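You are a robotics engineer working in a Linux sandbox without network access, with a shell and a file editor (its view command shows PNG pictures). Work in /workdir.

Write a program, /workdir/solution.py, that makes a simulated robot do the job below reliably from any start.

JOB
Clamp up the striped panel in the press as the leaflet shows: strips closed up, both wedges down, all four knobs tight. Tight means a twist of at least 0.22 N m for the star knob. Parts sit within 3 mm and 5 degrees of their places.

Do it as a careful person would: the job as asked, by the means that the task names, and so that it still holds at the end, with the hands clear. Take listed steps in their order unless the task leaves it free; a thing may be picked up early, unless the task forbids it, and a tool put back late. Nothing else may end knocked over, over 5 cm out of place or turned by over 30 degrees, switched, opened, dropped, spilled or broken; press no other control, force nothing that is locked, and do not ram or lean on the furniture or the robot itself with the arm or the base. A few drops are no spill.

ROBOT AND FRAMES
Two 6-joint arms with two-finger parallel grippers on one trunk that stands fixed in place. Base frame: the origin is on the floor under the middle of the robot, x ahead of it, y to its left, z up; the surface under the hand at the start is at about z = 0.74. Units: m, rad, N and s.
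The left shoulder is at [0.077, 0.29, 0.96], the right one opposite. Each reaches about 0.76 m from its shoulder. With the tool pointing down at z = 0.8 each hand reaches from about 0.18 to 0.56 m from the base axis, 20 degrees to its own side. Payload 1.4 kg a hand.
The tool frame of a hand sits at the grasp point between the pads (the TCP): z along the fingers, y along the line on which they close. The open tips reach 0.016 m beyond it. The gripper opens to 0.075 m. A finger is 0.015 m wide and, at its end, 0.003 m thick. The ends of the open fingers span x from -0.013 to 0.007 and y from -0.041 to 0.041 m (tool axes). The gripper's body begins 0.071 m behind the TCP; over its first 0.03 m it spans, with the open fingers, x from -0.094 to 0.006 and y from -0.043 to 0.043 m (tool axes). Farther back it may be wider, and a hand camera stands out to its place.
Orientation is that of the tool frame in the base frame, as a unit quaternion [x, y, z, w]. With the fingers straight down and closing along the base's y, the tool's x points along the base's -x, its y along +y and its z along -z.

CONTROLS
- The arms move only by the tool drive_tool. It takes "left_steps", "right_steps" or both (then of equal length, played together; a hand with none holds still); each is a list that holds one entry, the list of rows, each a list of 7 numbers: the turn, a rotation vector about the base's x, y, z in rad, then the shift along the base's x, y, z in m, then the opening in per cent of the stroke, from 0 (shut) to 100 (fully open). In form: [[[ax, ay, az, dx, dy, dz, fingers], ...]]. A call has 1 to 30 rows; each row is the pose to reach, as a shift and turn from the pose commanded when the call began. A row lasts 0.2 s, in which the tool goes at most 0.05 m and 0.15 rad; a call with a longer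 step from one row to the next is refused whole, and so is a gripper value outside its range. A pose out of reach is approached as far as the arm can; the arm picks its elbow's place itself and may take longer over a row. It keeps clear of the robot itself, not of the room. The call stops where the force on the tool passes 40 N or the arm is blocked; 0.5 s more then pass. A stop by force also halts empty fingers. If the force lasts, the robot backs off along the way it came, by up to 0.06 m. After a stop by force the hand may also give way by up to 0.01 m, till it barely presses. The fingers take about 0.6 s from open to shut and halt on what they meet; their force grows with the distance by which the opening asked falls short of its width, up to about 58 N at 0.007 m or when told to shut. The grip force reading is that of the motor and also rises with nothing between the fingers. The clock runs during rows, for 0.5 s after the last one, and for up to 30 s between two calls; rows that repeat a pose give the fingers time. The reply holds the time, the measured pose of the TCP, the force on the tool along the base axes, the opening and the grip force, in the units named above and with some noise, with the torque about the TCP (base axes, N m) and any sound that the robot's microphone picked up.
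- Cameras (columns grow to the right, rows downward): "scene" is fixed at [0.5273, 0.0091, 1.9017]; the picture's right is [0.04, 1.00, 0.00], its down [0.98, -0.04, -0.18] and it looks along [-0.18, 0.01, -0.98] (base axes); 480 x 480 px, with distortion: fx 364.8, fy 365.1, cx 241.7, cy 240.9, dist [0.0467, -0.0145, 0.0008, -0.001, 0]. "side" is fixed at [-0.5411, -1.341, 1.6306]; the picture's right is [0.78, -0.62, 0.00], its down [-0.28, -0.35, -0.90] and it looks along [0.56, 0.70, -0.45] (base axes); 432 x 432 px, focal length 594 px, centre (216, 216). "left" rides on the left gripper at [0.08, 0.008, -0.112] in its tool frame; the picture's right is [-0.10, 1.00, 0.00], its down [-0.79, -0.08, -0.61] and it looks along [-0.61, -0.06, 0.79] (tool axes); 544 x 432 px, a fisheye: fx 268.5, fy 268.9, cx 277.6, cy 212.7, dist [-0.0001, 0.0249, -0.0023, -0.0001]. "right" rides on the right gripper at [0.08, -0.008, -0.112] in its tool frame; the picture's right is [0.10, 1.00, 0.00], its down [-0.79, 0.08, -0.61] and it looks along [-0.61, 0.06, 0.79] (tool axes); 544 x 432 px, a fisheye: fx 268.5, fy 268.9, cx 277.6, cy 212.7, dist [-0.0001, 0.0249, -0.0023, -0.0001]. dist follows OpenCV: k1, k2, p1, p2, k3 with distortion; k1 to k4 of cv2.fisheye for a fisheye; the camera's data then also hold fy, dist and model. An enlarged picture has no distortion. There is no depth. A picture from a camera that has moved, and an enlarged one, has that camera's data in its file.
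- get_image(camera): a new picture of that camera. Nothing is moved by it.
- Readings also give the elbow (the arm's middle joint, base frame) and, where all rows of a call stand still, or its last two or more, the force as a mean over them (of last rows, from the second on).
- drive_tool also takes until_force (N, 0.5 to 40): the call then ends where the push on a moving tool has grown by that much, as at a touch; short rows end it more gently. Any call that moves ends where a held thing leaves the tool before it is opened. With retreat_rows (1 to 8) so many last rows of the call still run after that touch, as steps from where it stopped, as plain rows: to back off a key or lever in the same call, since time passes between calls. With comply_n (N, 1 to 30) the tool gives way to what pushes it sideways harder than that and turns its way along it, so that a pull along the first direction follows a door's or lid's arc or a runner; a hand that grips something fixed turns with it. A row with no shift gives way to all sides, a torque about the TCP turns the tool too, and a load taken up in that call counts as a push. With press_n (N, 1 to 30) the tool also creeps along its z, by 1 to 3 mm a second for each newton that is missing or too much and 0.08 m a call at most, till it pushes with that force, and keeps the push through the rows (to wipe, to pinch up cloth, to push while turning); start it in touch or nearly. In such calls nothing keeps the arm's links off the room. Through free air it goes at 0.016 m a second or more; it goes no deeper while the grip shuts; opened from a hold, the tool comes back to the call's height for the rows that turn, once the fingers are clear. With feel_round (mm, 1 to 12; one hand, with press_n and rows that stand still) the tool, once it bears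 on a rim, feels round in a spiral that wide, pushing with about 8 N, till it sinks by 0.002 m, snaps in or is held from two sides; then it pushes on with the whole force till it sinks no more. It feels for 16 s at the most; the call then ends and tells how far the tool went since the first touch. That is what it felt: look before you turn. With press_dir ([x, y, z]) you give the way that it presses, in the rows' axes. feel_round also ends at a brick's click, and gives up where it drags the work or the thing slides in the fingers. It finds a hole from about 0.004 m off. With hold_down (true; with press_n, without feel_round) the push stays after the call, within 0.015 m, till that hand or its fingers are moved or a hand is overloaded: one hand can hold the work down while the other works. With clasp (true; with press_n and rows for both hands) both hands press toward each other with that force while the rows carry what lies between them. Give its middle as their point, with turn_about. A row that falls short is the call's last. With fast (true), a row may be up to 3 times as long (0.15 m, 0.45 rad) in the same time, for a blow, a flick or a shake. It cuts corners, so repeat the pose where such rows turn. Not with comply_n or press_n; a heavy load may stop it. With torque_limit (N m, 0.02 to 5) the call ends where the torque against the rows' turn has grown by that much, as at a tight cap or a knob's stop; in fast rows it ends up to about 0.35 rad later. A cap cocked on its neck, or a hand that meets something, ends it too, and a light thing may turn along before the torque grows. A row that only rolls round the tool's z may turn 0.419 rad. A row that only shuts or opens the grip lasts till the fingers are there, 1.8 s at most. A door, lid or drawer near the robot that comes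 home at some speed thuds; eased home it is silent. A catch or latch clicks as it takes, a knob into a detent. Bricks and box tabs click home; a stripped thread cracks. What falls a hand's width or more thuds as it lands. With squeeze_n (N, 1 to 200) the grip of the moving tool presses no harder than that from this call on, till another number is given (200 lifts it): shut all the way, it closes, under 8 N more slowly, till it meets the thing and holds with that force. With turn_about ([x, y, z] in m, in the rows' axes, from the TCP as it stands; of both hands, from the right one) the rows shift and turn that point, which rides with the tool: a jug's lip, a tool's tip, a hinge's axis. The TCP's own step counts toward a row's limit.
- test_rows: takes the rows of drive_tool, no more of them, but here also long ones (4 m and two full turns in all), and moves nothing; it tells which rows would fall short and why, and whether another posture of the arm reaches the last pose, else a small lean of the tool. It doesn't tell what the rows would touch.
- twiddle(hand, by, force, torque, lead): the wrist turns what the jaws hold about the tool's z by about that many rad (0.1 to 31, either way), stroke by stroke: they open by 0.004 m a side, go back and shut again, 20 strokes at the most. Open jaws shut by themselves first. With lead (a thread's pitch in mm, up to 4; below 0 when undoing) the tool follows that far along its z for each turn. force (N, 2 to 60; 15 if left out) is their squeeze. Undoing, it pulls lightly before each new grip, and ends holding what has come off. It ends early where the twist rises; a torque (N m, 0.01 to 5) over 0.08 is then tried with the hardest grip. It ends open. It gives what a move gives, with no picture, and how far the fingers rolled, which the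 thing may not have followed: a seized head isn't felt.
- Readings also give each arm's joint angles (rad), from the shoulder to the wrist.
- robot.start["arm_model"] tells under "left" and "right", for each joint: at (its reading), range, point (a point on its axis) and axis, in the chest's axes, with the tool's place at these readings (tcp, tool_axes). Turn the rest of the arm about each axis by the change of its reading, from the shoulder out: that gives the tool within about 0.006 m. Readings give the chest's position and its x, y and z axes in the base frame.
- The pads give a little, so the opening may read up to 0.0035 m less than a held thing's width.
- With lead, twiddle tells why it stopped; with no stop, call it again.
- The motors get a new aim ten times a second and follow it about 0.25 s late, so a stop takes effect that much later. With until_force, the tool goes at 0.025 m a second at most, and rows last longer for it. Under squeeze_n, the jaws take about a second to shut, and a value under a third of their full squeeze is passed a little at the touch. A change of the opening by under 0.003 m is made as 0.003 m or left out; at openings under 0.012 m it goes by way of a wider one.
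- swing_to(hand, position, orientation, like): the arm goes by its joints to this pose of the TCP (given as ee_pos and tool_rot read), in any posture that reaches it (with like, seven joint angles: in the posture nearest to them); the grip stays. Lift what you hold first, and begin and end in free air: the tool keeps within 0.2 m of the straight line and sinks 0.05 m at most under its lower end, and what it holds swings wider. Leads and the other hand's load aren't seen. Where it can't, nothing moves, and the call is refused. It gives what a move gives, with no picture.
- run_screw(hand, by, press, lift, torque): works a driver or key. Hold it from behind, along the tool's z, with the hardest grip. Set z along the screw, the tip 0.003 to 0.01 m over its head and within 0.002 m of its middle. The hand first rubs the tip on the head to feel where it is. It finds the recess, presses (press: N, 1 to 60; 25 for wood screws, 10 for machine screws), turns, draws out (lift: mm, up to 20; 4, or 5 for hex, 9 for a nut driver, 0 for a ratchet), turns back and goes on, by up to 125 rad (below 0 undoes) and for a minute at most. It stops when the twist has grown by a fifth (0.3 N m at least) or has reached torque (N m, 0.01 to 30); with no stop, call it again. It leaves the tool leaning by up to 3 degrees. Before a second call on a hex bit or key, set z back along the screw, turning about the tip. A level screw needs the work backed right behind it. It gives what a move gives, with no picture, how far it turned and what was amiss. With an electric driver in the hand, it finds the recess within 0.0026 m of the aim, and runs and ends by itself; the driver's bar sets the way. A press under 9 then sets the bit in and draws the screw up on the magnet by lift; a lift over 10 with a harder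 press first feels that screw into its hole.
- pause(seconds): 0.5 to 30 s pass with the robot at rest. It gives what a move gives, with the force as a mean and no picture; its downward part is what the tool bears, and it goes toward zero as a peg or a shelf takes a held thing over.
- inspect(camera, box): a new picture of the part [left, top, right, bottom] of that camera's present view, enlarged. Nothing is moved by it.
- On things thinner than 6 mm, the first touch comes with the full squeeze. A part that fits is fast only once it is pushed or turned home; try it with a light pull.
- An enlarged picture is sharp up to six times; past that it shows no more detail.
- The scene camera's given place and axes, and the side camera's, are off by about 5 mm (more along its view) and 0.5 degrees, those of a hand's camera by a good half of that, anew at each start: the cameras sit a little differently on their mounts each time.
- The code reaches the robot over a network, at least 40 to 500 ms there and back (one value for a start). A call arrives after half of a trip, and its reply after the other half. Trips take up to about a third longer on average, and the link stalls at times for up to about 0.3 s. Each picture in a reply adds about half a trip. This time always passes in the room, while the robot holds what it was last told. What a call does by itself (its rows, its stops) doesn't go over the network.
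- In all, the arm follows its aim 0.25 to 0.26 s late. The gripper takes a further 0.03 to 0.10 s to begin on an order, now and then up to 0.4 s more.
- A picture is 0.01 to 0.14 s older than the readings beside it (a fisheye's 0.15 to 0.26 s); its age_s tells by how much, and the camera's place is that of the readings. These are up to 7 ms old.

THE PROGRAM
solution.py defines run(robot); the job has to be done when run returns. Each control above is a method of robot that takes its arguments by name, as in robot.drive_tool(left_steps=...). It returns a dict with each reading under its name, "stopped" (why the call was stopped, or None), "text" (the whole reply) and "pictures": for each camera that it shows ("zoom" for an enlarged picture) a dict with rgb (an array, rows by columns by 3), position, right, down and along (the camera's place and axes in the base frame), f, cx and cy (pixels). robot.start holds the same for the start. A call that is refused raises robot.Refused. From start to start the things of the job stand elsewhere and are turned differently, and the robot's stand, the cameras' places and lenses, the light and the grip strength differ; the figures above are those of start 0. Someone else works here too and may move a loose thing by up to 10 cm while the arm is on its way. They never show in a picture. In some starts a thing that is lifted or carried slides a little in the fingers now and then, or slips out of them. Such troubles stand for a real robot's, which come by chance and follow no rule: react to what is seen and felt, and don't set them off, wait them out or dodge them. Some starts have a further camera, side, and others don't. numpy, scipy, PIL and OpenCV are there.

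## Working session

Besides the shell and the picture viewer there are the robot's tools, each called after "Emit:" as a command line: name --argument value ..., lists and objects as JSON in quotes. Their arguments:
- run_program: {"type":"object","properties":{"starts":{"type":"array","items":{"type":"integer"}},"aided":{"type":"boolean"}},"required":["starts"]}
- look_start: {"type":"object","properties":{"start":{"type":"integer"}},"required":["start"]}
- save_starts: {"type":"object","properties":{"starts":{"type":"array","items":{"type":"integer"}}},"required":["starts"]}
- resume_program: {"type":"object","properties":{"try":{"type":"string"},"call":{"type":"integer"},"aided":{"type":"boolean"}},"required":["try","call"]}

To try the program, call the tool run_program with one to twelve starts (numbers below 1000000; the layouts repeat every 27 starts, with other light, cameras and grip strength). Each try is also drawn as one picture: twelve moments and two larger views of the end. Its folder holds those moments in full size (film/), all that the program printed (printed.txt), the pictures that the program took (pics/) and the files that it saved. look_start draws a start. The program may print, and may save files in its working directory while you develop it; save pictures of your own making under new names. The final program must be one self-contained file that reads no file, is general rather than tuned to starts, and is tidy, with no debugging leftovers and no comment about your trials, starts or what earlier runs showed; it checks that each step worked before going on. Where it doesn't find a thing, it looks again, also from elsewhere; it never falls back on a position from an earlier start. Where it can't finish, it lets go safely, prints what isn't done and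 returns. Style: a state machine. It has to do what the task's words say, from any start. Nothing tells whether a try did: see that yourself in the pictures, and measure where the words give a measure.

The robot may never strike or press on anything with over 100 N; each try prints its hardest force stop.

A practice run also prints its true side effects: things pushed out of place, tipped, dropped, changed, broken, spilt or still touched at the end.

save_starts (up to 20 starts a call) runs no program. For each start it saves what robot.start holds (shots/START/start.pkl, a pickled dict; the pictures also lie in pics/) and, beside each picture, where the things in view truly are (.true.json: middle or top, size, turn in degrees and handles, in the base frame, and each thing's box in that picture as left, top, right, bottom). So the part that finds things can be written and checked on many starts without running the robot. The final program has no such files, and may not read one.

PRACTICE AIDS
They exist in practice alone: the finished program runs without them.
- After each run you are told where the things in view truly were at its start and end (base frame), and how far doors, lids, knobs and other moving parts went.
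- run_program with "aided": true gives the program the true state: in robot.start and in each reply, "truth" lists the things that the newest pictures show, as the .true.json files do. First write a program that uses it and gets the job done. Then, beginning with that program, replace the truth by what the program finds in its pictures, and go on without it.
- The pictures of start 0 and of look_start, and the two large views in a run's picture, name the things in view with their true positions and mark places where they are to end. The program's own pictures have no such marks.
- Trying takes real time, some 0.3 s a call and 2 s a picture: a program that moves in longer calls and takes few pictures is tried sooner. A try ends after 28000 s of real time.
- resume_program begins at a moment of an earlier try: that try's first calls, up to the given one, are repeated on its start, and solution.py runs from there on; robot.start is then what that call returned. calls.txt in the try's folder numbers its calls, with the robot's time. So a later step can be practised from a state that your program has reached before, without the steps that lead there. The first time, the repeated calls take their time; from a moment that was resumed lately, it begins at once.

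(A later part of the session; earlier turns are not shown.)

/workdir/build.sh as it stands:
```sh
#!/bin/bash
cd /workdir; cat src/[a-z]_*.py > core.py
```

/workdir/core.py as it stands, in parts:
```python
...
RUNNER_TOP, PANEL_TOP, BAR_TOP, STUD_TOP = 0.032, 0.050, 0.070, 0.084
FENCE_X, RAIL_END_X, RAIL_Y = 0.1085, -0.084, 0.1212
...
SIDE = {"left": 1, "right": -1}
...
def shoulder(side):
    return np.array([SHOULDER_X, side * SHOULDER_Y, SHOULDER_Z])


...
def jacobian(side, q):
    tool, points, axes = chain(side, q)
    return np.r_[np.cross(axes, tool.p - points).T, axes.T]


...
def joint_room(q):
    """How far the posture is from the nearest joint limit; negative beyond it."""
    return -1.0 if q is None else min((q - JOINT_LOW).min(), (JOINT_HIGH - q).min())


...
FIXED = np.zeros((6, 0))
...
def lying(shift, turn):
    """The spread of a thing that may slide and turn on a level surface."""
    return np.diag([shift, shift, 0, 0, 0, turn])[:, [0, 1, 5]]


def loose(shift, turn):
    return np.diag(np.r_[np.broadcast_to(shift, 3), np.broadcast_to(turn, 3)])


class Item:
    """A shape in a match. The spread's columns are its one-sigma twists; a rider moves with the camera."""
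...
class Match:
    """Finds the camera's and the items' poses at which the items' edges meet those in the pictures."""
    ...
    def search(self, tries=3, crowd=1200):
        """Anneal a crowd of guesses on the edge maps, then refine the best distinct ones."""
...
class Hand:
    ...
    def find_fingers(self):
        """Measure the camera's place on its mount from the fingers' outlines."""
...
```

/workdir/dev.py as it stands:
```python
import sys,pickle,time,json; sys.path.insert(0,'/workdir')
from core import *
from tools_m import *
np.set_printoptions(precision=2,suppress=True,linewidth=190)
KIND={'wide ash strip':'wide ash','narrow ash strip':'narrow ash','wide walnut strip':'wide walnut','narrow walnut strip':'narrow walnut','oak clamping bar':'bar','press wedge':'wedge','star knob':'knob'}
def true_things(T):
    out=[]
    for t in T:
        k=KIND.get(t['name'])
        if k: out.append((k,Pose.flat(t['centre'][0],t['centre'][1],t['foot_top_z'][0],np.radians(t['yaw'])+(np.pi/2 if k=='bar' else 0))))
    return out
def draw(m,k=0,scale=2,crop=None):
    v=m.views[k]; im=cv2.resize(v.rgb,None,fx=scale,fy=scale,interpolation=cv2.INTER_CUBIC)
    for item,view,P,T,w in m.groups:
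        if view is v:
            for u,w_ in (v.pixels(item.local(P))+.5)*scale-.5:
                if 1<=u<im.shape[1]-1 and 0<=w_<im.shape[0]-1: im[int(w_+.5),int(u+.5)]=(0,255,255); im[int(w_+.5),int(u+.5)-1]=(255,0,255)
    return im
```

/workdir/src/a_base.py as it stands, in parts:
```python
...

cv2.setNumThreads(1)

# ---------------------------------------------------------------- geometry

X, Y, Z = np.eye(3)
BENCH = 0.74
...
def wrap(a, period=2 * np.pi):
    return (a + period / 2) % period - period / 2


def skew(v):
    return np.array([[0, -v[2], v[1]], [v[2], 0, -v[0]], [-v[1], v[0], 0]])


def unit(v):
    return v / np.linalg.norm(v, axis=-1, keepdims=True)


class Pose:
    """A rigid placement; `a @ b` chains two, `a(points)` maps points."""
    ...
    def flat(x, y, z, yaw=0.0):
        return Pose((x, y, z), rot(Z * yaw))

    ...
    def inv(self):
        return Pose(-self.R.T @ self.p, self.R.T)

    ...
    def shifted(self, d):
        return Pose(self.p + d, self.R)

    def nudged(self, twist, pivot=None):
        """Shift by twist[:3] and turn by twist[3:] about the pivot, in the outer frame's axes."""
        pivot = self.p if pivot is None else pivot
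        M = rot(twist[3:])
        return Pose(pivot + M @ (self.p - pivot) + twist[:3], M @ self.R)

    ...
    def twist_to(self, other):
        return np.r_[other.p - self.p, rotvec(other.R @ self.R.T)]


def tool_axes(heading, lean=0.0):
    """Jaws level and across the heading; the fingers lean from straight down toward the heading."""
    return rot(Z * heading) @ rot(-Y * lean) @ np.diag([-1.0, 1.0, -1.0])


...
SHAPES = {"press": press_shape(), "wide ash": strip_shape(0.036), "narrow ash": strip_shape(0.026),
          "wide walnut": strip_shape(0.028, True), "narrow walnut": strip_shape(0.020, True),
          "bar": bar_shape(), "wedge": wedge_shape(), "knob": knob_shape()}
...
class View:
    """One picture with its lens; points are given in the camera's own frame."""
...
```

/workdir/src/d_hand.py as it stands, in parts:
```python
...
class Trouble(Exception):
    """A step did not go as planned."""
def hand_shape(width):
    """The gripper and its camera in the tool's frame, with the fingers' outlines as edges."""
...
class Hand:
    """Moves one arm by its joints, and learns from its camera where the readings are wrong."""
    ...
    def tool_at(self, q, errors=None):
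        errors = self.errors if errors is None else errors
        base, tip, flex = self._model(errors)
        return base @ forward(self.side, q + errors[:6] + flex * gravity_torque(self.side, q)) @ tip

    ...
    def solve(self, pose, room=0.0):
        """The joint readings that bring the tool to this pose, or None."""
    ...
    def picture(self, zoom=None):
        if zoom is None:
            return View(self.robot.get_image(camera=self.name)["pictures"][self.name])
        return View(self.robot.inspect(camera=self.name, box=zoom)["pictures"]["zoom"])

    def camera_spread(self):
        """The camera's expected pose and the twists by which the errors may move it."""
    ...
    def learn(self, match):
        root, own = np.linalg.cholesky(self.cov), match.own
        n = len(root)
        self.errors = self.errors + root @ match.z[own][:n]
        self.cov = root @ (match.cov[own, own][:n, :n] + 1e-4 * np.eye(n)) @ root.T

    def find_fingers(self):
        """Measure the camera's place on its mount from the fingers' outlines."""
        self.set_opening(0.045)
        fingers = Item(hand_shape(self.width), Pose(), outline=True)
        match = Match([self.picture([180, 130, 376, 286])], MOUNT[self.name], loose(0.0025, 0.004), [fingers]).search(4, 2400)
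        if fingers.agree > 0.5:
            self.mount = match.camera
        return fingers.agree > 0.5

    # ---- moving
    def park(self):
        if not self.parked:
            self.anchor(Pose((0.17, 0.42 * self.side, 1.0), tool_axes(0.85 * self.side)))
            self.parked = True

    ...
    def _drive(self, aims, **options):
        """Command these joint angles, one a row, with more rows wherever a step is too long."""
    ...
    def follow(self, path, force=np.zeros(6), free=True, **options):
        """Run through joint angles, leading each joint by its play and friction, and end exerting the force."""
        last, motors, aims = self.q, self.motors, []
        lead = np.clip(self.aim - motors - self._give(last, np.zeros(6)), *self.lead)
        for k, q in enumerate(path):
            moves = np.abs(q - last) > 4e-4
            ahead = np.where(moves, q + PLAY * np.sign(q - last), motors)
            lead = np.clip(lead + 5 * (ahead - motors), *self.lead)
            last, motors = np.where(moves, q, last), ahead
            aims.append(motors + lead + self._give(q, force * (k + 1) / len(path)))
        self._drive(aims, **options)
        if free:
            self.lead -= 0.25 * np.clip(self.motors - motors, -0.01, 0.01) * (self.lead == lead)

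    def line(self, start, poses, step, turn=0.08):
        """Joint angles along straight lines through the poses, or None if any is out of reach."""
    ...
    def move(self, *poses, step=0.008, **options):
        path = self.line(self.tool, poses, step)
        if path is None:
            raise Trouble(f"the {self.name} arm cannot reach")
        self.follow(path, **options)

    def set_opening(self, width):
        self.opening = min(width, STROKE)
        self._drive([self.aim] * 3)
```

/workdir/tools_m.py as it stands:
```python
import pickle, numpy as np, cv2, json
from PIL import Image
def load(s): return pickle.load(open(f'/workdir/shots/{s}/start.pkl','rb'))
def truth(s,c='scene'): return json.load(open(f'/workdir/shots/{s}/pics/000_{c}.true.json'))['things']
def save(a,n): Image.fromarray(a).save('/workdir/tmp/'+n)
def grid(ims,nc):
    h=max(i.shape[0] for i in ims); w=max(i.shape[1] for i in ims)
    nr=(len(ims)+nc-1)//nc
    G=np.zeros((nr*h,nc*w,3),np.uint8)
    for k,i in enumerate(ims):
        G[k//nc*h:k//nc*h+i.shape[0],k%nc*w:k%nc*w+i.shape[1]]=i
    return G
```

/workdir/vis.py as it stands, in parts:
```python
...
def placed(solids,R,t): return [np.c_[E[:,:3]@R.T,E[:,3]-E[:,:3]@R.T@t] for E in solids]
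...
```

View /workdir/tmp/a.png

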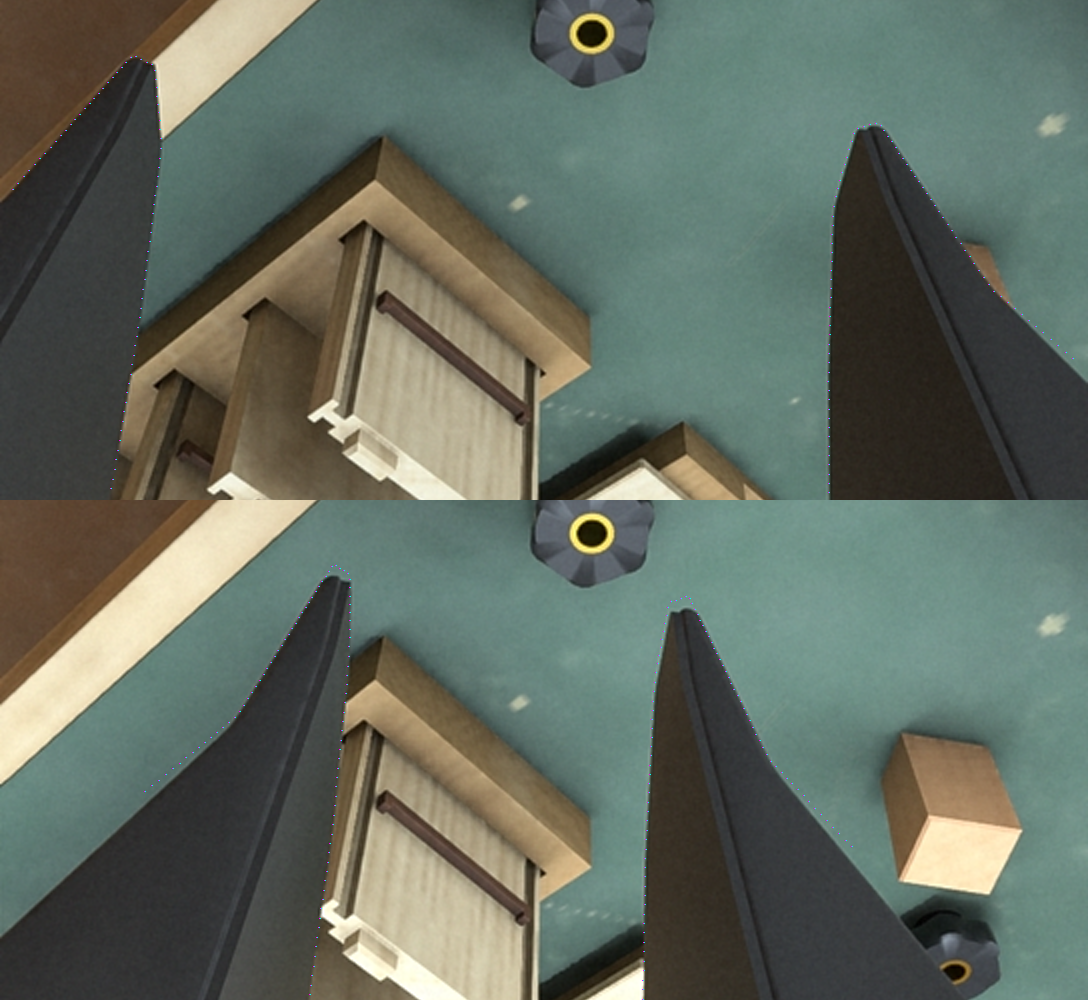

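```bash
cd /workdir; python3 - <<'E'
s=open('/workdir/src/d_hand.py').read()
s=s.replace('''        self.set_opening(0.045)
        fingers =''','''        fingers =''')
s=s.replace('''        if fingers.agree > 0.5:
            self.mount = match.camera
        return fingers.agree > 0.5
''','''        if fingers.agree > 0.6:
            self.mount = match.camera
        return fingers.agree > 0.6
''')
s=s.replace('''        self._drive(aims, **options)
        if free:
''','''        self._drive(aims, **options)
        note("move", self.name, len(path), "dq", (self.q - path[-1]) * 1e3, "dp", (self.tool.p - self.tool_at(path[-1]).p) * 1e3, "F", self.force, self.moment, "w", self.width)  #D
        if free:
''')
open('/workdir/src/d_hand.py','w').write(s)
s=open('/workdir/src/a_base.py').read()
s=s.replace('''cv2.setNumThreads(1)
''','''cv2.setNumThreads(1)
np.set_printoptions(precision=2, suppress=True, linewidth=220)  #D
def note(*a): print(*[round(float(x), 4) if isinstance(x, (float, np.floating)) else x for x in a], file=open("notes.txt", "a"))  #D
''')
open('/workdir/src/a_base.py','w').write(s)
E
cat > src/f_cell.py <<'E'


# ---------------------------------------------------------------- picking and carrying

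WEIGHT = {"wide ash": 1.0, "narrow ash": 0.65, "wide walnut": 0.8, "narrow walnut": 0.6, "bar": 1.0, "wedge": 0.2, "knob": 0.2}
PAD = np.array([0, 0, 0.008])
LEANS = (0.15, 0.3, 0.0, 0.45, -0.15, 0.6, 0.72, -0.3, 0.84, 0.95)


class Thing:
    def __init__(self, kind, pose):
        self.kind, self.pose, self.shape, self.weight = kind, pose, SHAPES[kind], WEIGHT.get(kind, 0)
        self.doubt = lying(0.001, 0.0003 / self.shape.radius + 0.003) if self.weight else FIXED

    @property
    def middle(self):
        return self.pose(self.shape.middle)

    def gap(self, shape, pose, beyond):
        """How near another shape at that pose comes to this thing."""
        relative = self.pose.inv @ pose
        if np.linalg.norm(relative(shape.middle) - self.shape.middle) > shape.radius + self.shape.radius + beyond:
            return beyond
        return min(self.shape.gap(relative(shape.skin), beyond), shape.gap(relative.inv(self.shape.skin), beyond))


def pad_pose(point, heading, lean):
    """The tool's pose that puts the middle of the fingertips at the point."""
    R = tool_axes(heading, lean)
    return Pose(point - R @ PAD, R)


class Grip:
    """A way to hold a thing: the tool's pose in the thing's frame."""

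    def __init__(self, thing, point, heading, lean, cost):
        self.tool, self.lean, self.cost = pad_pose(np.array(point), heading, lean), lean, cost
        self.width = np.ptp(thing.shape.corners @ self.tool.R[:, 1])


def grips(thing):
    """All the ways to hold an upright thing, the best first."""
    if thing.kind == "knob":
        holds = [((0, 0, 0.0145), heading, 0) for heading in np.arange(28) * np.pi / 14]
    elif thing.kind == "wedge":
        holds = [((0, 0, 0.042), k * np.pi / 2, 9 * (k % 2)) for k in range(4)]
    else:
        usual = thing.shape.high[0] - 0.087
        holds = [((-(usual + more) * np.cos(heading), 0, 0.012), heading, cost)
                 for heading in (0, np.pi) for more, cost in ((0, 0), (0.018, 1.5), (0.036, 4))]
    found = [Grip(thing, point, heading, lean, cost + 0.5 * k) for point, heading, cost in holds for k, lean in enumerate(LEANS)]
    return sorted(found, key=lambda grip: grip.cost)


class Cell:
    """The bench with what is known to be on it, and the two hands that work there."""

    def __init__(self, robot):
        self.robot = robot
        self.hands = [Hand(robot, name) for name in SIDE]
        self.things, self.press = [], None

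    def lying_about(self):
        return [thing for thing in self.things if all(thing is not hand.held for hand in self.hands)]

    # ---- looking through a hand

    def look(self, hand, doubts=None, zoom=None):
        """Match a picture from the hand to the things; correct their places, the grasp and the arm's errors."""
        time.sleep(0.25)
        views = [hand.picture()] + ([hand.picture(zoom)] if zoom else [])
        camera, spread = hand.camera_spread()
        tool, doubts = hand.tool, doubts or {}
        items = {thing: Item(thing.shape, thing.pose, doubts.get(thing, thing.doubt)) for thing in self.lying_about()
                 if np.linalg.norm(thing.middle - camera.p) < 0.28 + thing.shape.radius}
        if hand.held:
            slip = doubts.get(hand.held, loose([0.002, 0.0005, 0.002], [0.02, 0.04, 0.012]))
            pose = tool @ hand.grasp
            slip = np.block([[tool.R, skew(tool(PAD) - pose.p) @ tool.R], [np.zeros((3, 3)), tool.R]]) @ slip
            items[hand.held] = Item(hand.held.shape, pose, slip, rides=True)
        fingers = Item(hand_shape(hand.width), tool, rides=True, measured=False)
        match = Match(views, camera, spread, [*items.values(), fingers]).search()
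        note("look", hand.name, "agree", match.agree, "cam", camera.twist_to(match.camera) * 1e3, [(t.kind, round(i.seen), round(float(i.agree), 2)) for t, i in items.items() if i.seen > 10])  #D
        DEV.show(match)  #D
        if match.agree > 0.55:
            hand.learn(match)
            for thing, item in items.items():
                if item.agree > 0.5 and item.rides:
                    note("  grasp change", hand.grasp.twist_to(tool.inv @ item.pose) * 1e3)  #D
                    hand.grasp = tool.inv @ item.pose
                elif item.agree > 0.5:
                    thing.pose = item.pose
        else:
            raise Trouble(f"the {hand.name} camera does not show what was expected")
        return items

    # ---- keeping clear

    def clearance(self, tool, width, held=None, grasp=None, ignore=(), beyond=0.02):
        """The least gap from the hand, and from what it holds, to the bench and the things on it."""
        bodies = [(hand_shape(round(width, 3)), tool)] + ([(held.shape, tool @ grasp)] if held else [])
        things = [thing for thing in self.lying_about() if thing is not held and thing not in ignore]
        gaps = [thing.gap(shape, pose, beyond) for shape, pose in bodies for thing in things]
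        return min([beyond] + gaps + [pose(shape.corners)[:, 2].min() - BENCH for shape, pose in bodies])

    def raised(self, hand, pose, height):
        """The pose lifted by the height, and drawn toward the shoulder if the arm needs that."""
        inward = unit((shoulder(hand.side) - pose.p) * [1, 1, 0])
        for back in (0, 0.1, 0.3, 0.6, 1.0):
            above = pose.shifted(height * (Z + back * inward))
            if hand.solve(above, -0.02) is not None:
                return above
        return None

    def route(self, hand, goal):
        """Joint angles up, across and down to the goal, as low as is safe."""
        start = hand.tool

        def gap(q):
            return self.clearance(hand.tool_at(q), hand.opening, hand.held, hand.grasp)

        needed = min(0.012, 0.7 * gap(hand.solve(goal, -0.04)))
        for height in (0, 0.03, 0.06, 0.09, 0.12, 0.16, 0.2):
            level = min(start.p[2], goal.p[2]) + height
            over_start = self.raised(hand, start, max(level - start.p[2], 0))
            over_goal = self.raised(hand, goal, max(level - goal.p[2], 0.012))
            if over_start is None or over_goal is None:
                continue
            up, down = hand.line(start, [over_start], 0.025), hand.line(over_goal, [goal], 0.012)
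            if up is None or down is None:
                continue
            a, b = up[-1], hand.solve(over_goal, -0.04)
            n = int(max(np.abs(b - a).max() / 0.11, np.linalg.norm(over_goal.p - over_start.p) / 0.03)) + 1
            across = [a + (b - a) * k / (2 * n) for k in range(2 * n + 1)]
            if all(gap(q) >= needed for q in across) and all(gap(q) > 0.001 for q in up[1:] + down):
                return up + across[2::2] + down
        raise Trouble(f"no clear way for the {hand.name} arm")

    def travel(self, hand, goal):
        for other in self.hands:
            if other is not hand:
                self.retire(other)
        if hand.solve(goal, -0.04) is None:
            raise Trouble(f"the {hand.name} arm cannot reach")
        hand.follow(self.route(hand, goal))

    def retire(self, hand):
        """Lift the hand clear of everything and park it."""
        if not hand.parked:
            rise = BENCH + 0.17 - hand.tool.p[2]
            above = self.raised(hand, hand.tool, rise) if rise > 0 else None
            if above is not None:
                hand.move(above, step=0.03)
            hand.park()

    # ---- grasping

    def reaches(self, hand, tool, above=0.03):
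        return hand.solve(tool, 0.02) is not None and self.raised(hand, tool, above) is not None and \
            hand.solve(tool.shifted(0.02 * Z), 0.0) is not None

    def opening_for(self, thing, pose, grip):
        """The widest useful opening at which the fingers pass round the thing and clear of the rest."""
        for spare, margin in ((0.016, 0.003), (0.011, 0.0025), (0.008, 0.0012)):
            width = grip.width + spare
            if all(self.clearance((pose @ grip.tool).shifted(h * Z), width, ignore=[thing], beyond=0.004) > margin for h in (0, 0.02)):
                return width
        return None

    def pick(self, hand, thing, grip):
        """Look at the thing from just above, take it, and see that it is held."""
        hand.opening = self.opening_for(thing, thing.pose, grip) + 0.02
        self.travel(hand, self.raised(hand, thing.pose @ grip.tool, 0.035))
        seen = self.look(hand, {thing: lying(0.003, 0.002 / thing.shape.radius)})
        if seen[thing].agree < 0.5:
            raise Trouble(f"the {thing.kind} is not where it was")
        hand.opening = self.opening_for(thing, thing.pose, grip)
        tool = thing.pose @ grip.tool
        hand.move(tool.shifted(0.018 * Z), tool)
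        hand.set_opening(0)
        note("gripped", thing.kind, hand.width, grip.width, "off", tool.inv(hand.tool.p) * 1e3)  #D
        if abs(hand.width - grip.width + 0.002) > 0.005:
            raise Trouble(f"the fingers missed the {thing.kind}")
        grasp = hand.tool.inv @ thing.pose
        hand.held, hand.grasp = thing, Pose(grasp.p * [1, 0, 1] + grip.tool.inv.p * Y, grip.tool.inv.R)

    def release(self, hand, spare=0.010):
        hand.held.pose = hand.tool @ hand.grasp
        hand.held = None
        hand.set_opening(hand.width + spare)
E
cat > src/e_dev.py <<'E'
class DEV:  #D
    n = 0  #D
    @staticmethod  #D
    def show(m):  #D
        import dev  #D
        DEV.n += 1; note("  pic", DEV.n)  #D
        cv2.imwrite(f"m{DEV.n:03d}.jpg", dev.grid([dev.draw(m, k) for k in range(len(m.views))], 2)[..., ::-1], [1, 88])  #D
E
./build.sh; python3 -c "import core"
```

```text
(no output)
```

```bash
cd /workdir; head -8 runs/008_start16/calls.txt | cut -c1-200; cat > tmp/b6.py <<'E'
import sys; sys.path.insert(0,'/workdir')
from dev import *
W=pickle.load(open('tmp/world8.pkl','rb'))
for s in (16,14,2,23):
    L=pickle.load(open(f'runs/008_start{s}/log.pkl','rb')); V=[View(p) for p in L['tiles']][1:]
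    T=W[s]; items=[Item(SHAPES[k],p) for k,p in T]; cam=Match(V,V[0].given,loose([.005,.005,.008],.009),items).search().camera
    for k,p in T:
        if k=='wedge':
            out=[]
            for j in range(4):
                it=Item(SHAPES[k],p@Pose.flat(0,0,0,j*np.pi/2),lying(.003,.03)); Match(V,cam,FIXED,[it]).search(); out.append(it.agree)
            print(s,np.array(out))
E
python3 tmp/b6.py
```

```text
1 1.1 s swing_to
2 2.2 s swing_to
3 2.4 s get_image
4 2.7 s inspect
5 3.1 s inspect
6 3.4 s inspect
7 3.7 s inspect
8 4.0 s inspect
16 [0.94 0.33 0.59 0.52]
16 [0.96 0.54 0.66 0.52]
14 [0.78 0.41 0.71 0.51]
14 [0.98 0.64 0.84 0.66]
2 [0.86 0.62 0.82 0.5 ]
2 [0.97 0.52 0.69 0.57]
23 [0.94 0.52 0.7  0.53]
23 [0.93 0.55 0.71 0.58]
```

```bash
cd /workdir; cat > src/h_job.py <<'E'


# ---------------------------------------------------------------- the job

# From the fence toward the robot: the kind, the width of its top and the ways it may lie (a wide ash has its groove at -y).
PANEL = [("wide ash", 0.036, [-1]), ("narrow walnut", 0.020, [-1, 1]), ("narrow ash", 0.026, [-1, 1]),
         ("wide walnut", 0.028, [-1, 1]), ("narrow ash", 0.026, [-1, 1]), ("narrow walnut", 0.020, [-1, 1]),
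         ("wide ash", 0.036, [1])]
STRIP_X = FENCE_X - np.cumsum([width for _, width, _ in PANEL]) + [width / 2 for _, width, _ in PANEL]
PANEL_END_X = FENCE_X - sum(width for _, width, _ in PANEL)


class Job(Cell):
    def __init__(self, robot):
        super().__init__(robot)
        self.placed = []

    def calibrate(self, hand):
        """Find the fingers in the camera's picture, then look at the press from three sides."""
        if not hand.find_fingers():
            note("fingers not found")  #D
        for heading, lean, x, y in ((-0.5, 0.3, -0.03, 0.06), (0.3, 0.6, 0.0, 0.0), (-1.4, 0.45, -0.07, 0.05)):
            pose = pad_pose(self.press.pose((x, y * hand.side, 0.16)), heading * hand.side, lean)
            if hand.solve(pose) is not None:
                self.travel(hand, pose)
                self.look(hand)

    def can_take(self, hand, thing, pose, grip):
        return self.reaches(hand, pose @ grip.tool) and self.opening_for(thing, pose, grip) is not None

    def can_leave(self, hand, thing, pose, grip):
        tool = pose @ grip.tool
        return self.reaches(hand, tool) and self.clearance(tool, grip.width + 0.006, ignore=[thing], beyond=0.004) > 0.002

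    def plan_direct(self, things, goals):
        """The best hand, thing, grip and goal for carrying one of the things to one of the goals."""
        options = []
        for thing in things:
            for hand in self.hands:
                for grip in grips(thing):
                    if grip.cost < 9 and self.can_take(hand, thing, thing.pose, grip):
                        goal = next((goal for goal in goals if self.can_leave(hand, thing, goal, grip)), None)
                        if goal is not None:
                            room = min(joint_room(hand.solve(pose @ grip.tool)) for pose in (thing.pose, goal))
                            options.append((grip.cost + 12 * max(0.3 - room, 0), len(options), hand, thing, grip, goal))
        return min(options)[2:] if options else None

    def lay_strip(self, k):
        kind, width, ways = PANEL[k]
        x = min(STRIP_X[k] - 0.0135, -0.04)
        goals = [self.press.pose @ Pose.flat(x, 0, RUNNER_TOP, way * np.pi / 2) for way in ways]
        hand, strip, grip, goal = self.plan_direct([t for t in self.things if t.kind == kind and t not in self.placed], goals)
        note("LAY", k, hand.name, grip.lean, grip.tool.p, strip.pose.p)  #D
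        self.pick(hand, strip, grip)
        near = unit(((goal @ grip.tool).R[:, 0]) * [1, 1, 0])
        dipped = goal.nudged(np.r_[0.002 * Z, 0.07 * np.cross(Z, near)], goal.p + 0.068 * near)
        self.travel(hand, dipped.shifted(0.022 * Z - 0.004 * near) @ hand.grasp.inv)
        self.look(hand)
        poses = [dipped.shifted(-0.004 * near), dipped.shifted(0.0025 * near), goal.shifted(0.0025 * near)]
        hand.move(*[pose @ hand.grasp.inv for pose in poses], step=0.004, free=False)
        self.release(hand, 0.006)
        strip.pose = goal
        hand.move(hand.tool.shifted(0.04 * Z), step=0.012)
        self.look(hand, {strip: loose([0.002, 0.002, 0.002], [0.02, 0.02, 0.01])})
        note("laid off by", goal.twist_to(strip.pose) * 1e3)  #D
        self.placed.append(strip)

    def push_strip(self, k):
        strip, width = self.placed[k], PANEL[k][1]
        press = self.press.pose
        x = press.inv(strip.pose.p)[0]

        def behind(x, lean):
            return press @ pad_pose(np.array([x - width / 2 - 0.012, 0, RUNNER_TOP + 0.0135]), 0, lean)

        hand, lean = next((hand, lean) for lean in (0.35, 0.5, 0.62) for hand in sorted(self.hands, key=lambda h: h.parked)
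                          if self.reaches(hand, behind(STRIP_X[k] + 0.01, lean)))
        hand.opening = 0.05
        self.travel(hand, behind(x - 0.008, lean).shifted(0.03 * Z))
        hand.move(behind(x - 0.008, lean))
        hand.move(behind(STRIP_X[k], lean), step=0.012, free=False)
        goal = hand.solve(behind(STRIP_X[k], lean))
        for f in (2, 4, 6, 8, 10):
            hand.follow([goal] * 2, force=np.r_[f * press.R[:, 0], 0, 0, 0], free=False)
            note("PUSH", f, "lead", (hand.aim - hand.motors) * 1e3, "tau", jacobian(hand.side, hand.q).T @ np.r_[hand.force, hand.moment])  #D
        hand.move(behind(STRIP_X[k] - 0.006, lean), free=False)
        hand.move(behind(STRIP_X[k] - 0.006, lean).shifted(0.04 * Z), step=0.012)
        goal = press @ Pose.flat(STRIP_X[k], 0, RUNNER_TOP, np.sign(wrap(strip.pose.yaw)) * np.pi / 2)
        strip.pose = goal
        self.look(hand, {strip: lying(0.003, 0.01)})
        note("pushed off by", goal.twist_to(strip.pose) * 1e3)  #D
E
./build.sh
cat >> dev.py <<'E'
import os,traceback
class Counted:
    def __init__(s,robot,n=0): s._r,s.n,s.start,s.Refused=robot,n,robot.start,robot.Refused; s.last=robot.start
    def __getattr__(s,k):
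        f=getattr(s._r,k)
        def g(**kw):
            s.n+=1; r=f(**kw)
            if 'clock' in r: s.last=r
            extra=[l for l in r['text'].split('\n') if any(w in l.lower() for w in ('sound','click','thud','crack','heard','stopp','short'))]
            if extra or k in('twiddle',): note('CALL',s.n,k,extra if k!='twiddle' else r['text'][:300])
            return r
        return g
def checkpoint(job,name):
    r=job.robot; job.robot=None
    for h in job.hands: h.robot=None
    pickle.dump((job,r.n,DEV.n),open(f'ck_{name}.pkl','wb')); attach(job,r); note('CHECKPOINT',name,'call',r.n,'clock',r.last.get('clock'))
def attach(job,r):
    job.robot=r
    for h in job.hands: h.robot=r
def restore(robot,path):
    job,n,DEV.n=pickle.load(open('/workdir/runs/'+path,'rb')); attach(job,Counted(robot,n)); return job
def start_no(): return int(os.getcwd().split('start')[-1].split('_')[0])
def true_world(job):
    for h in job.hands: h.park()
    T=job.robot.get_image(camera='scene')['truth']; s=start_no()%27; pp=pickle.load(open('/workdir/tmp/presspos.pkl','rb'))[s]
    job.press=Thing('press',Pose.flat(.415+.05*round((pp[0]-.415)/.05),-.07+.05*round((pp[1]+.07)/.05),BENCH))
    job.things=[job.press]+[Thing(k,p@Pose.flat(0,0,0,np.pi/2) if k=='wedge' else p) for k,p in true_things(T)]
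E
cat > solution.py <<'E'
import sys; sys.path.insert(0,'/workdir')
from dev import *
def run(robot):
    job=Job(Counted(robot)); true_world(job)
    for h in job.hands: job.calibrate(h)
    checkpoint(job,'cal')
    for k in range(3):
        job.lay_strip(k); job.push_strip(k); checkpoint(job,f's{k}')
E
```

```text
(no output)
```

Emit:
run_program --starts '[2]' --aided true

```text
start 2: the program ran to its end; ended at 156 s after 87 calls; force stops 0; side effects: none; picture: runs/009_start2/film.png
truly, at the start (base frame, m): wide ash strip middle [0.427, 0.334, 0.749], turned -7.0 degrees; narrow walnut strip middle [0.217, 0.394, 0.749], turned 92.0 degrees; narrow ash strip middle [0.351, -0.216, 0.749], turned 5.0 degrees; wide walnut strip middle [0.46, -0.285, 0.749], turned 1.0 degrees; narrow ash strip middle [0.378, 0.246, 0.749], turned -4.0 degrees; narrow walnut strip middle [0.475, 0.172, 0.749], turned -6.0 degrees; wide ash strip middle [0.468, 0.44, 0.749], turned 178.0 degrees; press wedge middle [0.556, -0.213, 0.763], turned 5.0 degrees; oak clamping bar middle [0.357, -0.341, 0.75], turned -93.0 degrees; press wedge middle [0.613, -0.387, 0.763], turned -123.0 degrees; oak clamping bar middle [0.385, -0.394, 0.75], turned -90.0 degrees; star knob middle [0.402, -0.547, 0.751], turned -29.0 degrees; star knob middle [0.367, -0.466, 0.751], turned 111.0 degrees; star knob middle [0.265, -0.526, 0.751], turned -79.0 degrees; star knob middle [0.607, -0.455, 0.751], turned 117.0 degrees
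truly, at the end (base frame, m): wide ash strip middle [0.505, -0.02, 0.781], turned -90.0 degrees; narrow walnut strip middle [0.217, 0.394, 0.749], turned 92.0 degrees; narrow ash strip middle [0.454, -0.021, 0.781], turned 90.0 degrees; wide walnut strip middle [0.46, -0.285, 0.749], turned 1.0 degrees; narrow ash strip middle [0.378, 0.246, 0.749], turned -4.0 degrees; narrow walnut strip middle [0.477, -0.021, 0.781], turned -90.0 degrees; wide ash strip middle [0.468, 0.44, 0.749], turned 178.0 degrees; press wedge middle [0.556, -0.213, 0.763], turned 5.0 degrees; oak clamping bar middle [0.357, -0.341, 0.75], turned -93.0 degrees; press wedge middle [0.613, -0.387, 0.763], turned -123.0 degrees; oak clamping bar middle [0.385, -0.394, 0.75], turned -90.0 degrees; star knob middle [0.402, -0.547, 0.751], turned -29.0 degrees; star knob middle [0.367, -0.466, 0.751], turned 111.0 degrees; star knob middle [0.265, -0.526, 0.751], turned -79.0 degrees; star knob middle [0.607, -0.455, 0.751], turned 117.0 degrees; leaflet middle [0.753, -0.049, 0.873], turned -93.0 degrees
```

```bash
cd /workdir; cut -c1-230 runs/009_start2/notes.txt | head -120
```

```text
move left 18 dq [-0.87 -0.8   0.76  3.02  1.95  3.93] dp [-0.35  0.94  0.03] F [0.1 0.6 2. ] [ 0.03  0.05 -0.03] w 0.075
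look left agree 0.8719 cam [  0.79   2.32   1.15  18.63  -6.11 -30.1 ] [('press', 1082, 0.9), ('wide ash', 45, 0.58), ('narrow ash', 75, 0.69), ('narrow walnut', 254, 0.86)]
  pic 1
move left 12 dq [ 1.44 -1.7  -2.03  2.93 -2.2   4.  ] dp [-0.71 -0.88  1.11] F [ 0.5 -1.1  1.4] [ 0.07  0.08 -0.05] w 0.075
look left agree 0.8821 cam [-0.67 -0.86 -0.57 -0.54 -1.13  0.12] [('press', 786, 0.89), ('narrow ash', 62, 0.97), ('wide walnut', 157, 0.78), ('narrow ash', 130, 0.97), ('narrow walnut', 279, 0.85)]
  pic 2
move left 19 dq [ 0.54  1.43  1.58  0.77  1.94 -2.35] dp [-0.37  0.59 -1.05] F [-1.1 -0.9  2.1] [0.05 0.01 0.07] w 0.075
look left agree 0.8957 cam [ 0.31  0.53  0.58 -0.55 -0.98  1.22] [('press', 1077, 0.9)]
  pic 3
move left 1 dq [-1.36  3.22 -1.01  8.31 -3.89 -3.37] dp [-1.29  1.11 -1.19] F [-2.5  0.4 -2.8] [ 0.   -0.05  0.05] w 0.075
move right 17 dq [-0.83  6.55 -5.84  2.41  0.48  0.3 ] dp [ 0.91  0.15 -0.87] F [0.9 0.  2.2] [-0.05  0.06  0.  ] w 0.075
look right agree 0.8938 cam [ -6.63   3.39  -1.04  43.61 -11.86 -30.77] [('press', 1132, 0.92), ('narrow ash', 80, 0.85), ('wide walnut', 178, 0.75), ('bar', 21, 0.95)]
  pic 4
move right 11 dq [ 0.58 -7.37  6.97 -5.22  0.79  3.86] dp [-0.29  0.02  1.4 ] F [1.  0.5 1.7] [-0.03  0.1   0.05] w 0.075
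look right agree 0.9362 cam [-0.27  0.59  0.02  4.03  1.02  0.18] [('press', 781, 0.92), ('narrow ash', 109, 0.92), ('narrow ash', 42, 0.95), ('narrow walnut', 231, 0.99), ('bar', 121, 0.96)]
  pic 5
move right 19 dq [ 1.07  3.32 -3.1   1.66 -2.53 -1.55] dp [-0.11  0.85 -0.29] F [ 0.2 -0.5  2. ] [-0.07  0.04 -0.08] w 0.075
look right agree 0.9161 cam [-0.08 -0.26  1.09  0.1  -1.63 -0.68] [('press', 1061, 0.92)]
  pic 6
CHECKPOINT cal call 19 clock 34.0
LAY 0 left 0.15 [-0.03  0.    0.02] [0.43 0.33 0.74]
move right 1 dq [0.03 1.72 0.97 5.25 0.01 0.03] dp [-1.33 -0.93 -1.11] F [-2.9 -0.7 -1.6] [ 0.03 -0.12 -0.05] w 0.075
move left 14 dq [-3.66  0.36  0.8   1.13 -4.11 -0.76] dp [-0.71  0.48 -0.27] F [-0.2 -0.1  2.9] [0.02 0.1  0.02] w 0.072
look left agree 0.8465 cam [ 0.39  0.34 -1.41  0.52  1.79 -0.75] [('press', 506, 0.83), ('wide ash', 145, 0.93), ('narrow ash', 126, 1.0), ('narrow walnut', 179, 0.67), ('wide ash', 140, 0.91)]
  pic 7
move left 5 dq [ 2.86  4.09 -4.84  8.17  4.64 -3.61] dp [-0.68 -0.08 -0.35] F [ 0.  -0.4  1.4] [-0.02  0.05  0.  ] w 0.052
gripped wide ash 0.0355 0.036 off [ 0.74 -0.09  0.25]
move left 16 dq [  0.69   4.78 -12.84   5.89   0.94  -0.62] dp [ 1.61 -1.71  1.07] F [ 0.9 -0.2  1.1] [0.11 0.02 0.05] w 0.0355
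look left agree 0.9011 cam [-0.21  0.53 -0.09  4.43  2.57 -0.38] [('press', 768, 0.92), ('narrow ash', 11, 0.91), ('wide ash', 111, 0.78)]
  pic 8
  grasp change [ -0.2    0.29  -1.14  -3.85 -15.86  -9.99]
move left 10 dq [ 0.15 -4.11  0.25 -6.99 -2.42  3.64] dp [ 1.13 -1.95  1.5 ] F [-3.2  3.4 -0.3] [-0.07 -0.03 -0.04] w 0.0355
move left 4 dq [-1.2   2.97  3.87 -8.94  0.88 -7.38] dp [ 1.16  0.13 -2.12] F [-0.8 -1.  -1.9] [-0.06 -0.03  0.02] w 0.0415
look left agree 0.9179 cam [ 0.48 -0.64 -0.04 -0.21 -0.5  -0.3 ] [('press', 854, 0.9), ('wide ash', 136, 0.98), ('narrow ash', 54, 0.98)]
  pic 9
laid off by [1.64 1.09 0.91 9.45 5.53 2.51]
move left 19 dq [ -2.44  -3.16   7.83 -10.12  -4.33  -3.  ] dp [ 0.28  0.26 -0.48] F [-0.3  0.4  1.9] [ 0.03  0.08 -0.05] w 0.0495
move left 4 dq [-1.88 -0.53  3.44 -5.22 -4.37 -1.75] dp [ 0.07  0.08 -0.52] F [0.6 0.5 1.2] [ 0.03  0.06 -0.06] w 0.0495
move left 12 dq [ 0.31 -5.86  9.5  -3.28 -2.94  2.21] dp [-1.3   0.13  0.39] F [-8.8  6.3  0.5] [ 0.   -0.09  0.08] w 0.0495
move left 2 dq [-0.98 -0.2  -5.08  7.06 -0.79  1.89] dp [0.14 0.27 1.27] F [-7.   3.3 -0.1] [ 0.01 -0.04  0.05] w 0.0495
PUSH 2 lead [-10.96  11.74 -12.87 -34.03  32.24  -5.77] tau [ 0.87  1.24  2.29  1.79 -0.25 -0.11]
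move left 2 dq [-0.98 -0.14 -5.08  4.6  10.18  1.89] dp [1.72 1.33 1.43] F [ 0.7 -2.7  2.1] [0.21 0.08 0.05] w 0.0498
PUSH 4 lead [ -7.4    5.37   0.85 -90.53  42.2   -5.8 ] tau [ 0.84 -1.23 -1.09 -0.43 -0.15  0.1 ]
move left 2 dq [-0.98 -0.14 -1.06 -0.24 13.63  0.48] dp [2.03 1.89 0.52] F [-7.1  1.4  2.7] [ 0.02 -0.08  0.14] w 0.0498
PUSH 6 lead [ -16.34   -2.2    -9.24 -123.22   37.91   -3.84] tau [ 1.59 -0.39  1.13  1.38 -0.43  0.05]
move left 2 dq [-0.98 -2.36 -0.38 -2.58 15.08  0.53] dp [2.72 1.62 1.52] F [-1.7 -3.2  1. ] [0.12 0.04 0.16] w 0.0498
PUSH 8 lead [ -22.88  -12.47  -27.32 -158.65   57.39   -5.64] tau [ 1.73 -0.51 -0.39 -0.1  -0.48  0.24]
move left 2 dq [-0.98 -2.36 -0.38 -2.58 15.44  0.53] dp [2.76 1.67 1.53] F [-16.6   5.5   0.3] [ 0.05 -0.11  0.14] w 0.0495
PUSH 10 lead [ -29.58   -2.71  -41.34 -176.31   77.95   -3.41] tau [ 2.97  2.42  4.85  3.88 -0.84 -0.16]
move left 2 dq [-3.24  2.74  9.48 13.03  0.38  0.67] dp [-3.95  5.5  -4.23] F [ 2.2 -1.4 -1. ] [0.09 0.03 0.03] w 0.0495
move left 4 dq [ 1.05  4.89  2.58 -4.38  0.05 -1.55] dp [-0.54 -0.13 -3.01] F [ 0.8 -0.1 -1.4] [-0.02 -0.05  0.03] w 0.0495
look left agree 0.8935 cam [-0.07 -0.5   0.01 -0.41  2.46 -1.27] [('press', 460, 0.95), ('wide ash', 194, 0.97), ('narrow ash', 48, 0.98), ('wide walnut', 197, 0.71), ('narrow ash', 29, 0.93), ('narrow walnut', 196, 0.82), ('bar',
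  pic 10
pushed off by [-0.34 -0.16  0.    0.    0.    1.17]
CHECKPOINT s0 call 42 clock 75.2
LAY 1 left 0.15 [-0.03  0.    0.02] [0.47 0.17 0.74]
move left 11 dq [ 0.41  3.54 -0.24  2.87  0.47 -1.84] dp [-1.14  0.37 -1.25] F [-0.5 -0.3  2.2] [0.07 0.05 0.06] w 0.0635
look left agree 0.8296 cam [ 0.52  0.04  0.43 -0.79 -1.65  1.16] [('press', 524, 0.79), ('wide ash', 136, 0.95), ('narrow ash', 105, 0.74), ('narrow walnut', 256, 0.87), ('wide ash', 68, 0.88)]
  pic 11
move left 6 dq [-0.51  1.74 -3.64  1.96  1.26  0.07] dp [0.7  0.2  0.06] F [ 2.3 -1.   0.2] [0.05 0.1  0.03] w 0.0435
gripped narrow walnut 0.027 0.028 off [0.45 0.47 0.71]
move left 21 dq [ 2.37  0.53  3.5  -4.95  0.94  8.13] dp [-0.99 -0.54 -1.01] F [ 1.6 -0.4  1.8] [ 0.15  0.06 -0.07] w 0.027
look left agree 0.8649 cam [ 0.3   0.11 -0.32  0.85  0.78 -1.  ] [('press', 590, 0.89), ('wide ash', 197, 0.96), ('narrow walnut', 214, 0.7)]
  pic 12
  grasp change [-0.17 -0.25  0.34 -7.31  5.71  5.93]
move left 10 dq [-1.96 -4.26 -3.14 -3.18 -2.74  0.94] dp [ 2.04 -1.55  2.35] F [ 0.5  0.7 -1.5] [-0.01  0.08 -0.05] w 0.027
move left 4 dq [ 0.88  3.45 -3.71  2.31  0.75  0.88] dp [-0.04 -0.33 -0.51] F [ 0.4  0.3 -3.5] [-0.11 -0.06  0.01] w 0.033
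look left agree 0.8324 cam [ 0.45 -0.22 -0.23  0.15  0.24 -0.54] [('press', 667, 0.88), ('wide ash', 216, 0.95), ('narrow ash', 42, 0.9), ('narrow walnut', 308, 0.63)]
  pic 13
laid off by [  0.45   1.08  -1.08 -20.82   0.66  10.52]
move left 18 dq [-1.84 -0.68 -2.7  -0.7  -0.63 -3.17] dp [ 1.27 -0.36  0.97] F [0.7 0.  1.5] [ 0.02  0.07 -0.01] w 0.05
move left 4 dq [-2.04 -2.11  5.77 -2.7  -0.8  -3.94] dp [-0.18  1.54 -0.46] F [ 0.6 -0.3  3.1] [ 0.05  0.08 -0.03] w 0.05
move left 10 dq [ 0.8  -0.36 -2.47 13.76 -1.51 -2.11] dp [-2.27  1.19  0.42] F [ 1.9 -2.8  0.5] [0.05 0.06 0.04] w 0.05
move left 2 dq [-0.89  0.97  5.58  3.63 -1.07  3.05] dp [-1.96  1.92 -2.06] F [-1.9 -1.   2.2] [-0.04  0.02 -0.06] w 0.05
PUSH 2 lead [-11.61  10.52  -6.59 -50.38  33.51   3.93] tau [ 1.07 -0.96 -0.36  0.1  -0.38  0.  ]
move left 2 dq [-0.89  0.97  2.68  1.13  0.98  1.85] dp [-0.58  1.23 -1.2 ] F [-8.   3.4 -0.6] [-0.01  0.04  0.11] w 0.05
PUSH 4 lead [ -7.17 -12.12 -26.62 -84.64  53.07  -4.93] tau [ 1.16  1.67  2.86  2.05 -0.43 -0.05]
move left 2 dq [-0.89 -0.08  0.62 -4.23 -1.09  2.79] dp [ 0.79 -0.46 -0.01] F [-7.   0.5  0. ] [0.05 0.01 0.21] w 0.05
PUSH 6 lead [ -16.23  -28.2   -30.65 -116.04   57.86   -7.61] tau [ 1.89  0.96  1.85  1.4  -0.6   0.15]
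move left 2 dq [-0.89 -0.49 -2.53 -0.33  4.19  3.03] dp [1.46 0.1  0.97] F [-6.9 -2.1 -1.4] [-0.1   0.09  0.08] w 0.05
PUSH 8 lead [ -24.71  -30.94  -33.6  -135.62   93.09   -7.58] tau [ 3.01  1.32  1.64  1.   -1.13  0.19]
move left 2 dq [ -0.89  -0.64   4.03 -10.99   3.49   3.2 ] dp [ 1.75 -0.29 -0.4 ] F [-5.9 -2.7  0.3] [0.09 0.16 0.18] w 0.05
PUSH 10 lead [ -31.45  -19.34  -31.62 -181.92   95.33   -7.48] tau [ 2.82  0.48  0.98  0.83 -0.96  0.25]
move left 1 dq [-1.27  1.2  -3.83  3.81 -5.1   5.42] dp [-0.05 -0.5   0.29] F [ 6.6 -6.1 -1.4] [ 0.04  0.06 -0.03] w 0.05
move left 4 dq [-0.53  0.94 -0.35 -0.4  -4.91 -0.33] dp [-0.3  -0.46 -0.38] F [-0.1 -0.4 -1.7] [-0.12 -0.01  0.03] w 0.05
look left agree 0.8665 cam [ 0.5  -0.24  0.15  0.02  0.6   0.56] [('press', 438, 0.97), ('wide ash', 123, 0.95), ('narrow ash', 58, 0.98), ('wide walnut', 220, 0.68), ('narrow ash', 44, 0.93), ('narrow walnut', 314, 0.78), ('bar',
  pic 14
pushed off by [-0.74 -0.68  0.    0.    0.   -1.29]
CHECKPOINT s1 call 64 clock 115.0
LAY 2 right 0.15 [-0.03  0.    0.02] [ 0.35 -0.22  0.74]
move left 3 dq [-1.16  1.31 -4.03 -1.58  0.4  -0.55] dp [ 1.33 -0.29  0.57] F [-3.   1.6 -1.9] [-0.09 -0.06  0.01] w 0.05
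move right 14 dq [ 3.69  2.85 -2.32  7.09  0.06  6.57] dp [-1.49  0.88 -0.26] F [1.  0.4 1.8] [0.02 0.07 0.03] w 0.062
look right agree 0.8518 cam [-1.44  0.54 -0.23  1.18  0.43  1.27] [('press', 672, 0.83), ('narrow ash', 135, 0.96), ('wide walnut', 78, 0.64), ('narrow walnut', 50, 0.51), ('bar', 185, 0.95), ('bar', 206, 0.94)]
  pic 15
move right 6 dq [-3.88  1.19  5.22 -4.42  0.49 -4.69] dp [-1.05 -1.71 -1.1 ] F [-0.1  0.7  1.7] [ 0.    0.03 -0.02] w 0.042
gripped narrow ash 0.0255 0.026 off [ 2.11 -1.99  1.77]
move right 15 dq [ 2.42 -1.61 -1.96 -3.41  0.12  2.06] dp [0.68 1.85 1.09] F [-0.2  0.2  0.9] [-0.06  0.03 -0.03] w 0.0255
look right agree 0.8734 cam [-0.09 -0.22 -0.22 -0.79  2.95  0.24] [('press', 566, 0.88), ('wide ash', 130, 1.0), ('narrow walnut', 252, 0.82), ('narrow ash', 103, 0.85)]
  pic 16
  grasp change [ -0.26   0.12  -0.88  -7.1  -12.72  -9.33]
move right 10 dq [  0.38  -9.65   7.94 -17.07  -8.1   -3.47] dp [1.35 2.97 1.81] F [-2.3 -1.9 -0.3] [0.08 0.02 0.04] w 0.0255
move right 4 dq [  0.37   6.29 -12.8   11.01   0.62   0.37] dp [0.65 0.62 0.54] F [-2.4 -3.1 -2.6] [ 0.1  -0.02 -0.02] w 0.0315
look right agree 0.8929 cam [ 0.32  0.11  0.2  -0.13 -0.55  0.43] [('press', 635, 0.91), ('wide ash', 153, 0.98), ('narrow ash', 129, 0.98), ('narrow walnut', 242, 0.74)]
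  pic 17
laid off by [ 1.7  -1.01  1.02 -2.07  3.66  0.24]
move right 18 dq [ 0.26  3.68 -1.27 -1.8   2.    0.42] dp [ 0.44  0.14 -1.02] F [-0.1 -1.3  2. ] [-0.03  0.04  0.03] w 0.0505
move right 4 dq [ -0.11   4.18 -10.71  10.03  -3.93   1.5 ] dp [0.26 1.23 0.59] F [0.  0.2 1.9] [-0.07  0.01  0.  ] w 0.0505
move right 8 dq [-0.38 -4.62  5.85  0.72 -6.65 -1.58] dp [-1.72 -0.24  0.48] F [-4.4 -2.1  0.4] [ 0.03 -0.07 -0.08] w 0.0505
move right 2 dq [-1.64 -4.28  2.82  2.41 -4.02 -1.48] dp [-0.62 -0.67  1.08] F [-7.4 -4.9  0.5] [ 0.05 -0.09  0.07] w 0.0505
PUSH 2 lead [ -9.21  13.64 -18.74 -45.2   32.95   5.94] tau [ 0.33  1.14  2.88  2.03 -0.1  -0.25]
move right 2 dq [-1.64 -3.24 -0.68  3.95  8.3  -1.36] dp [ 1.16 -1.87  1.58] F [-2.9  0.   1.2] [0.05 0.08 0.08] w 0.0505
PUSH 4 lead [ -8.1    9.36 -22.1  -91.57  41.1    5.56] tau [ 0.89 -0.13  0.52  0.54 -0.39 -0.06]
move right 2 dq [-1.64 -1.92 -1.15  3.95  8.3  -1.56] dp [ 1.12 -1.91  1.11] F [-9.7 -4.3  1.3] [ 0.02 -0.08  0.  ] w 0.0503
PUSH 6 lead [ -13.91    4.81  -22.7  -128.28   42.43    7.5 ] tau [ 1.1   1.04  3.2   2.37 -0.36 -0.17]
move right 2 dq [-1.64 -1.92 -1.15  2.05  8.6  -1.56] dp [ 1.51 -1.67  1.17] F [-4.5  1.   1.5] [-0.1   0.02  0.04] w 0.0503
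PUSH 8 lead [ -20.38    3.19  -27.43 -164.12   62.35    7.11] tau [ 1.67 -0.11  0.71  0.73 -0.52 -0.03]
move right 2 dq [-1.64 -1.92 -1.15 -0.25 10.59 -3.25] dp [ 2.14 -1.67  1.27] F [-10.8  -1.6   3.4] [ 0.   -0.02 -0.05] w 0.0503
PUSH 10 lead [ -26.67   -0.83  -35.5  -199.64   80.84    8.67] tau [ 2.36  0.03  2.42  2.17 -0.81 -0.01]
move right 2 dq [-1.07 -0.6   8.58 11.04 -3.11 -0.69] dp [-4.37 -3.52 -2.23] F [ 4.2  2.4 -1.6] [-0.08  0.05 -0.01] w 0.0505
move right 4 dq [-0.27  2.16  0.97 -1.7   1.33  2.72] dp [ 0.08 -0.27 -1.15] F [-0.2 -1.4 -2.2] [0.08 0.   0.01] w 0.0505
```

View /workdir/runs/009_start2/m012.jpg

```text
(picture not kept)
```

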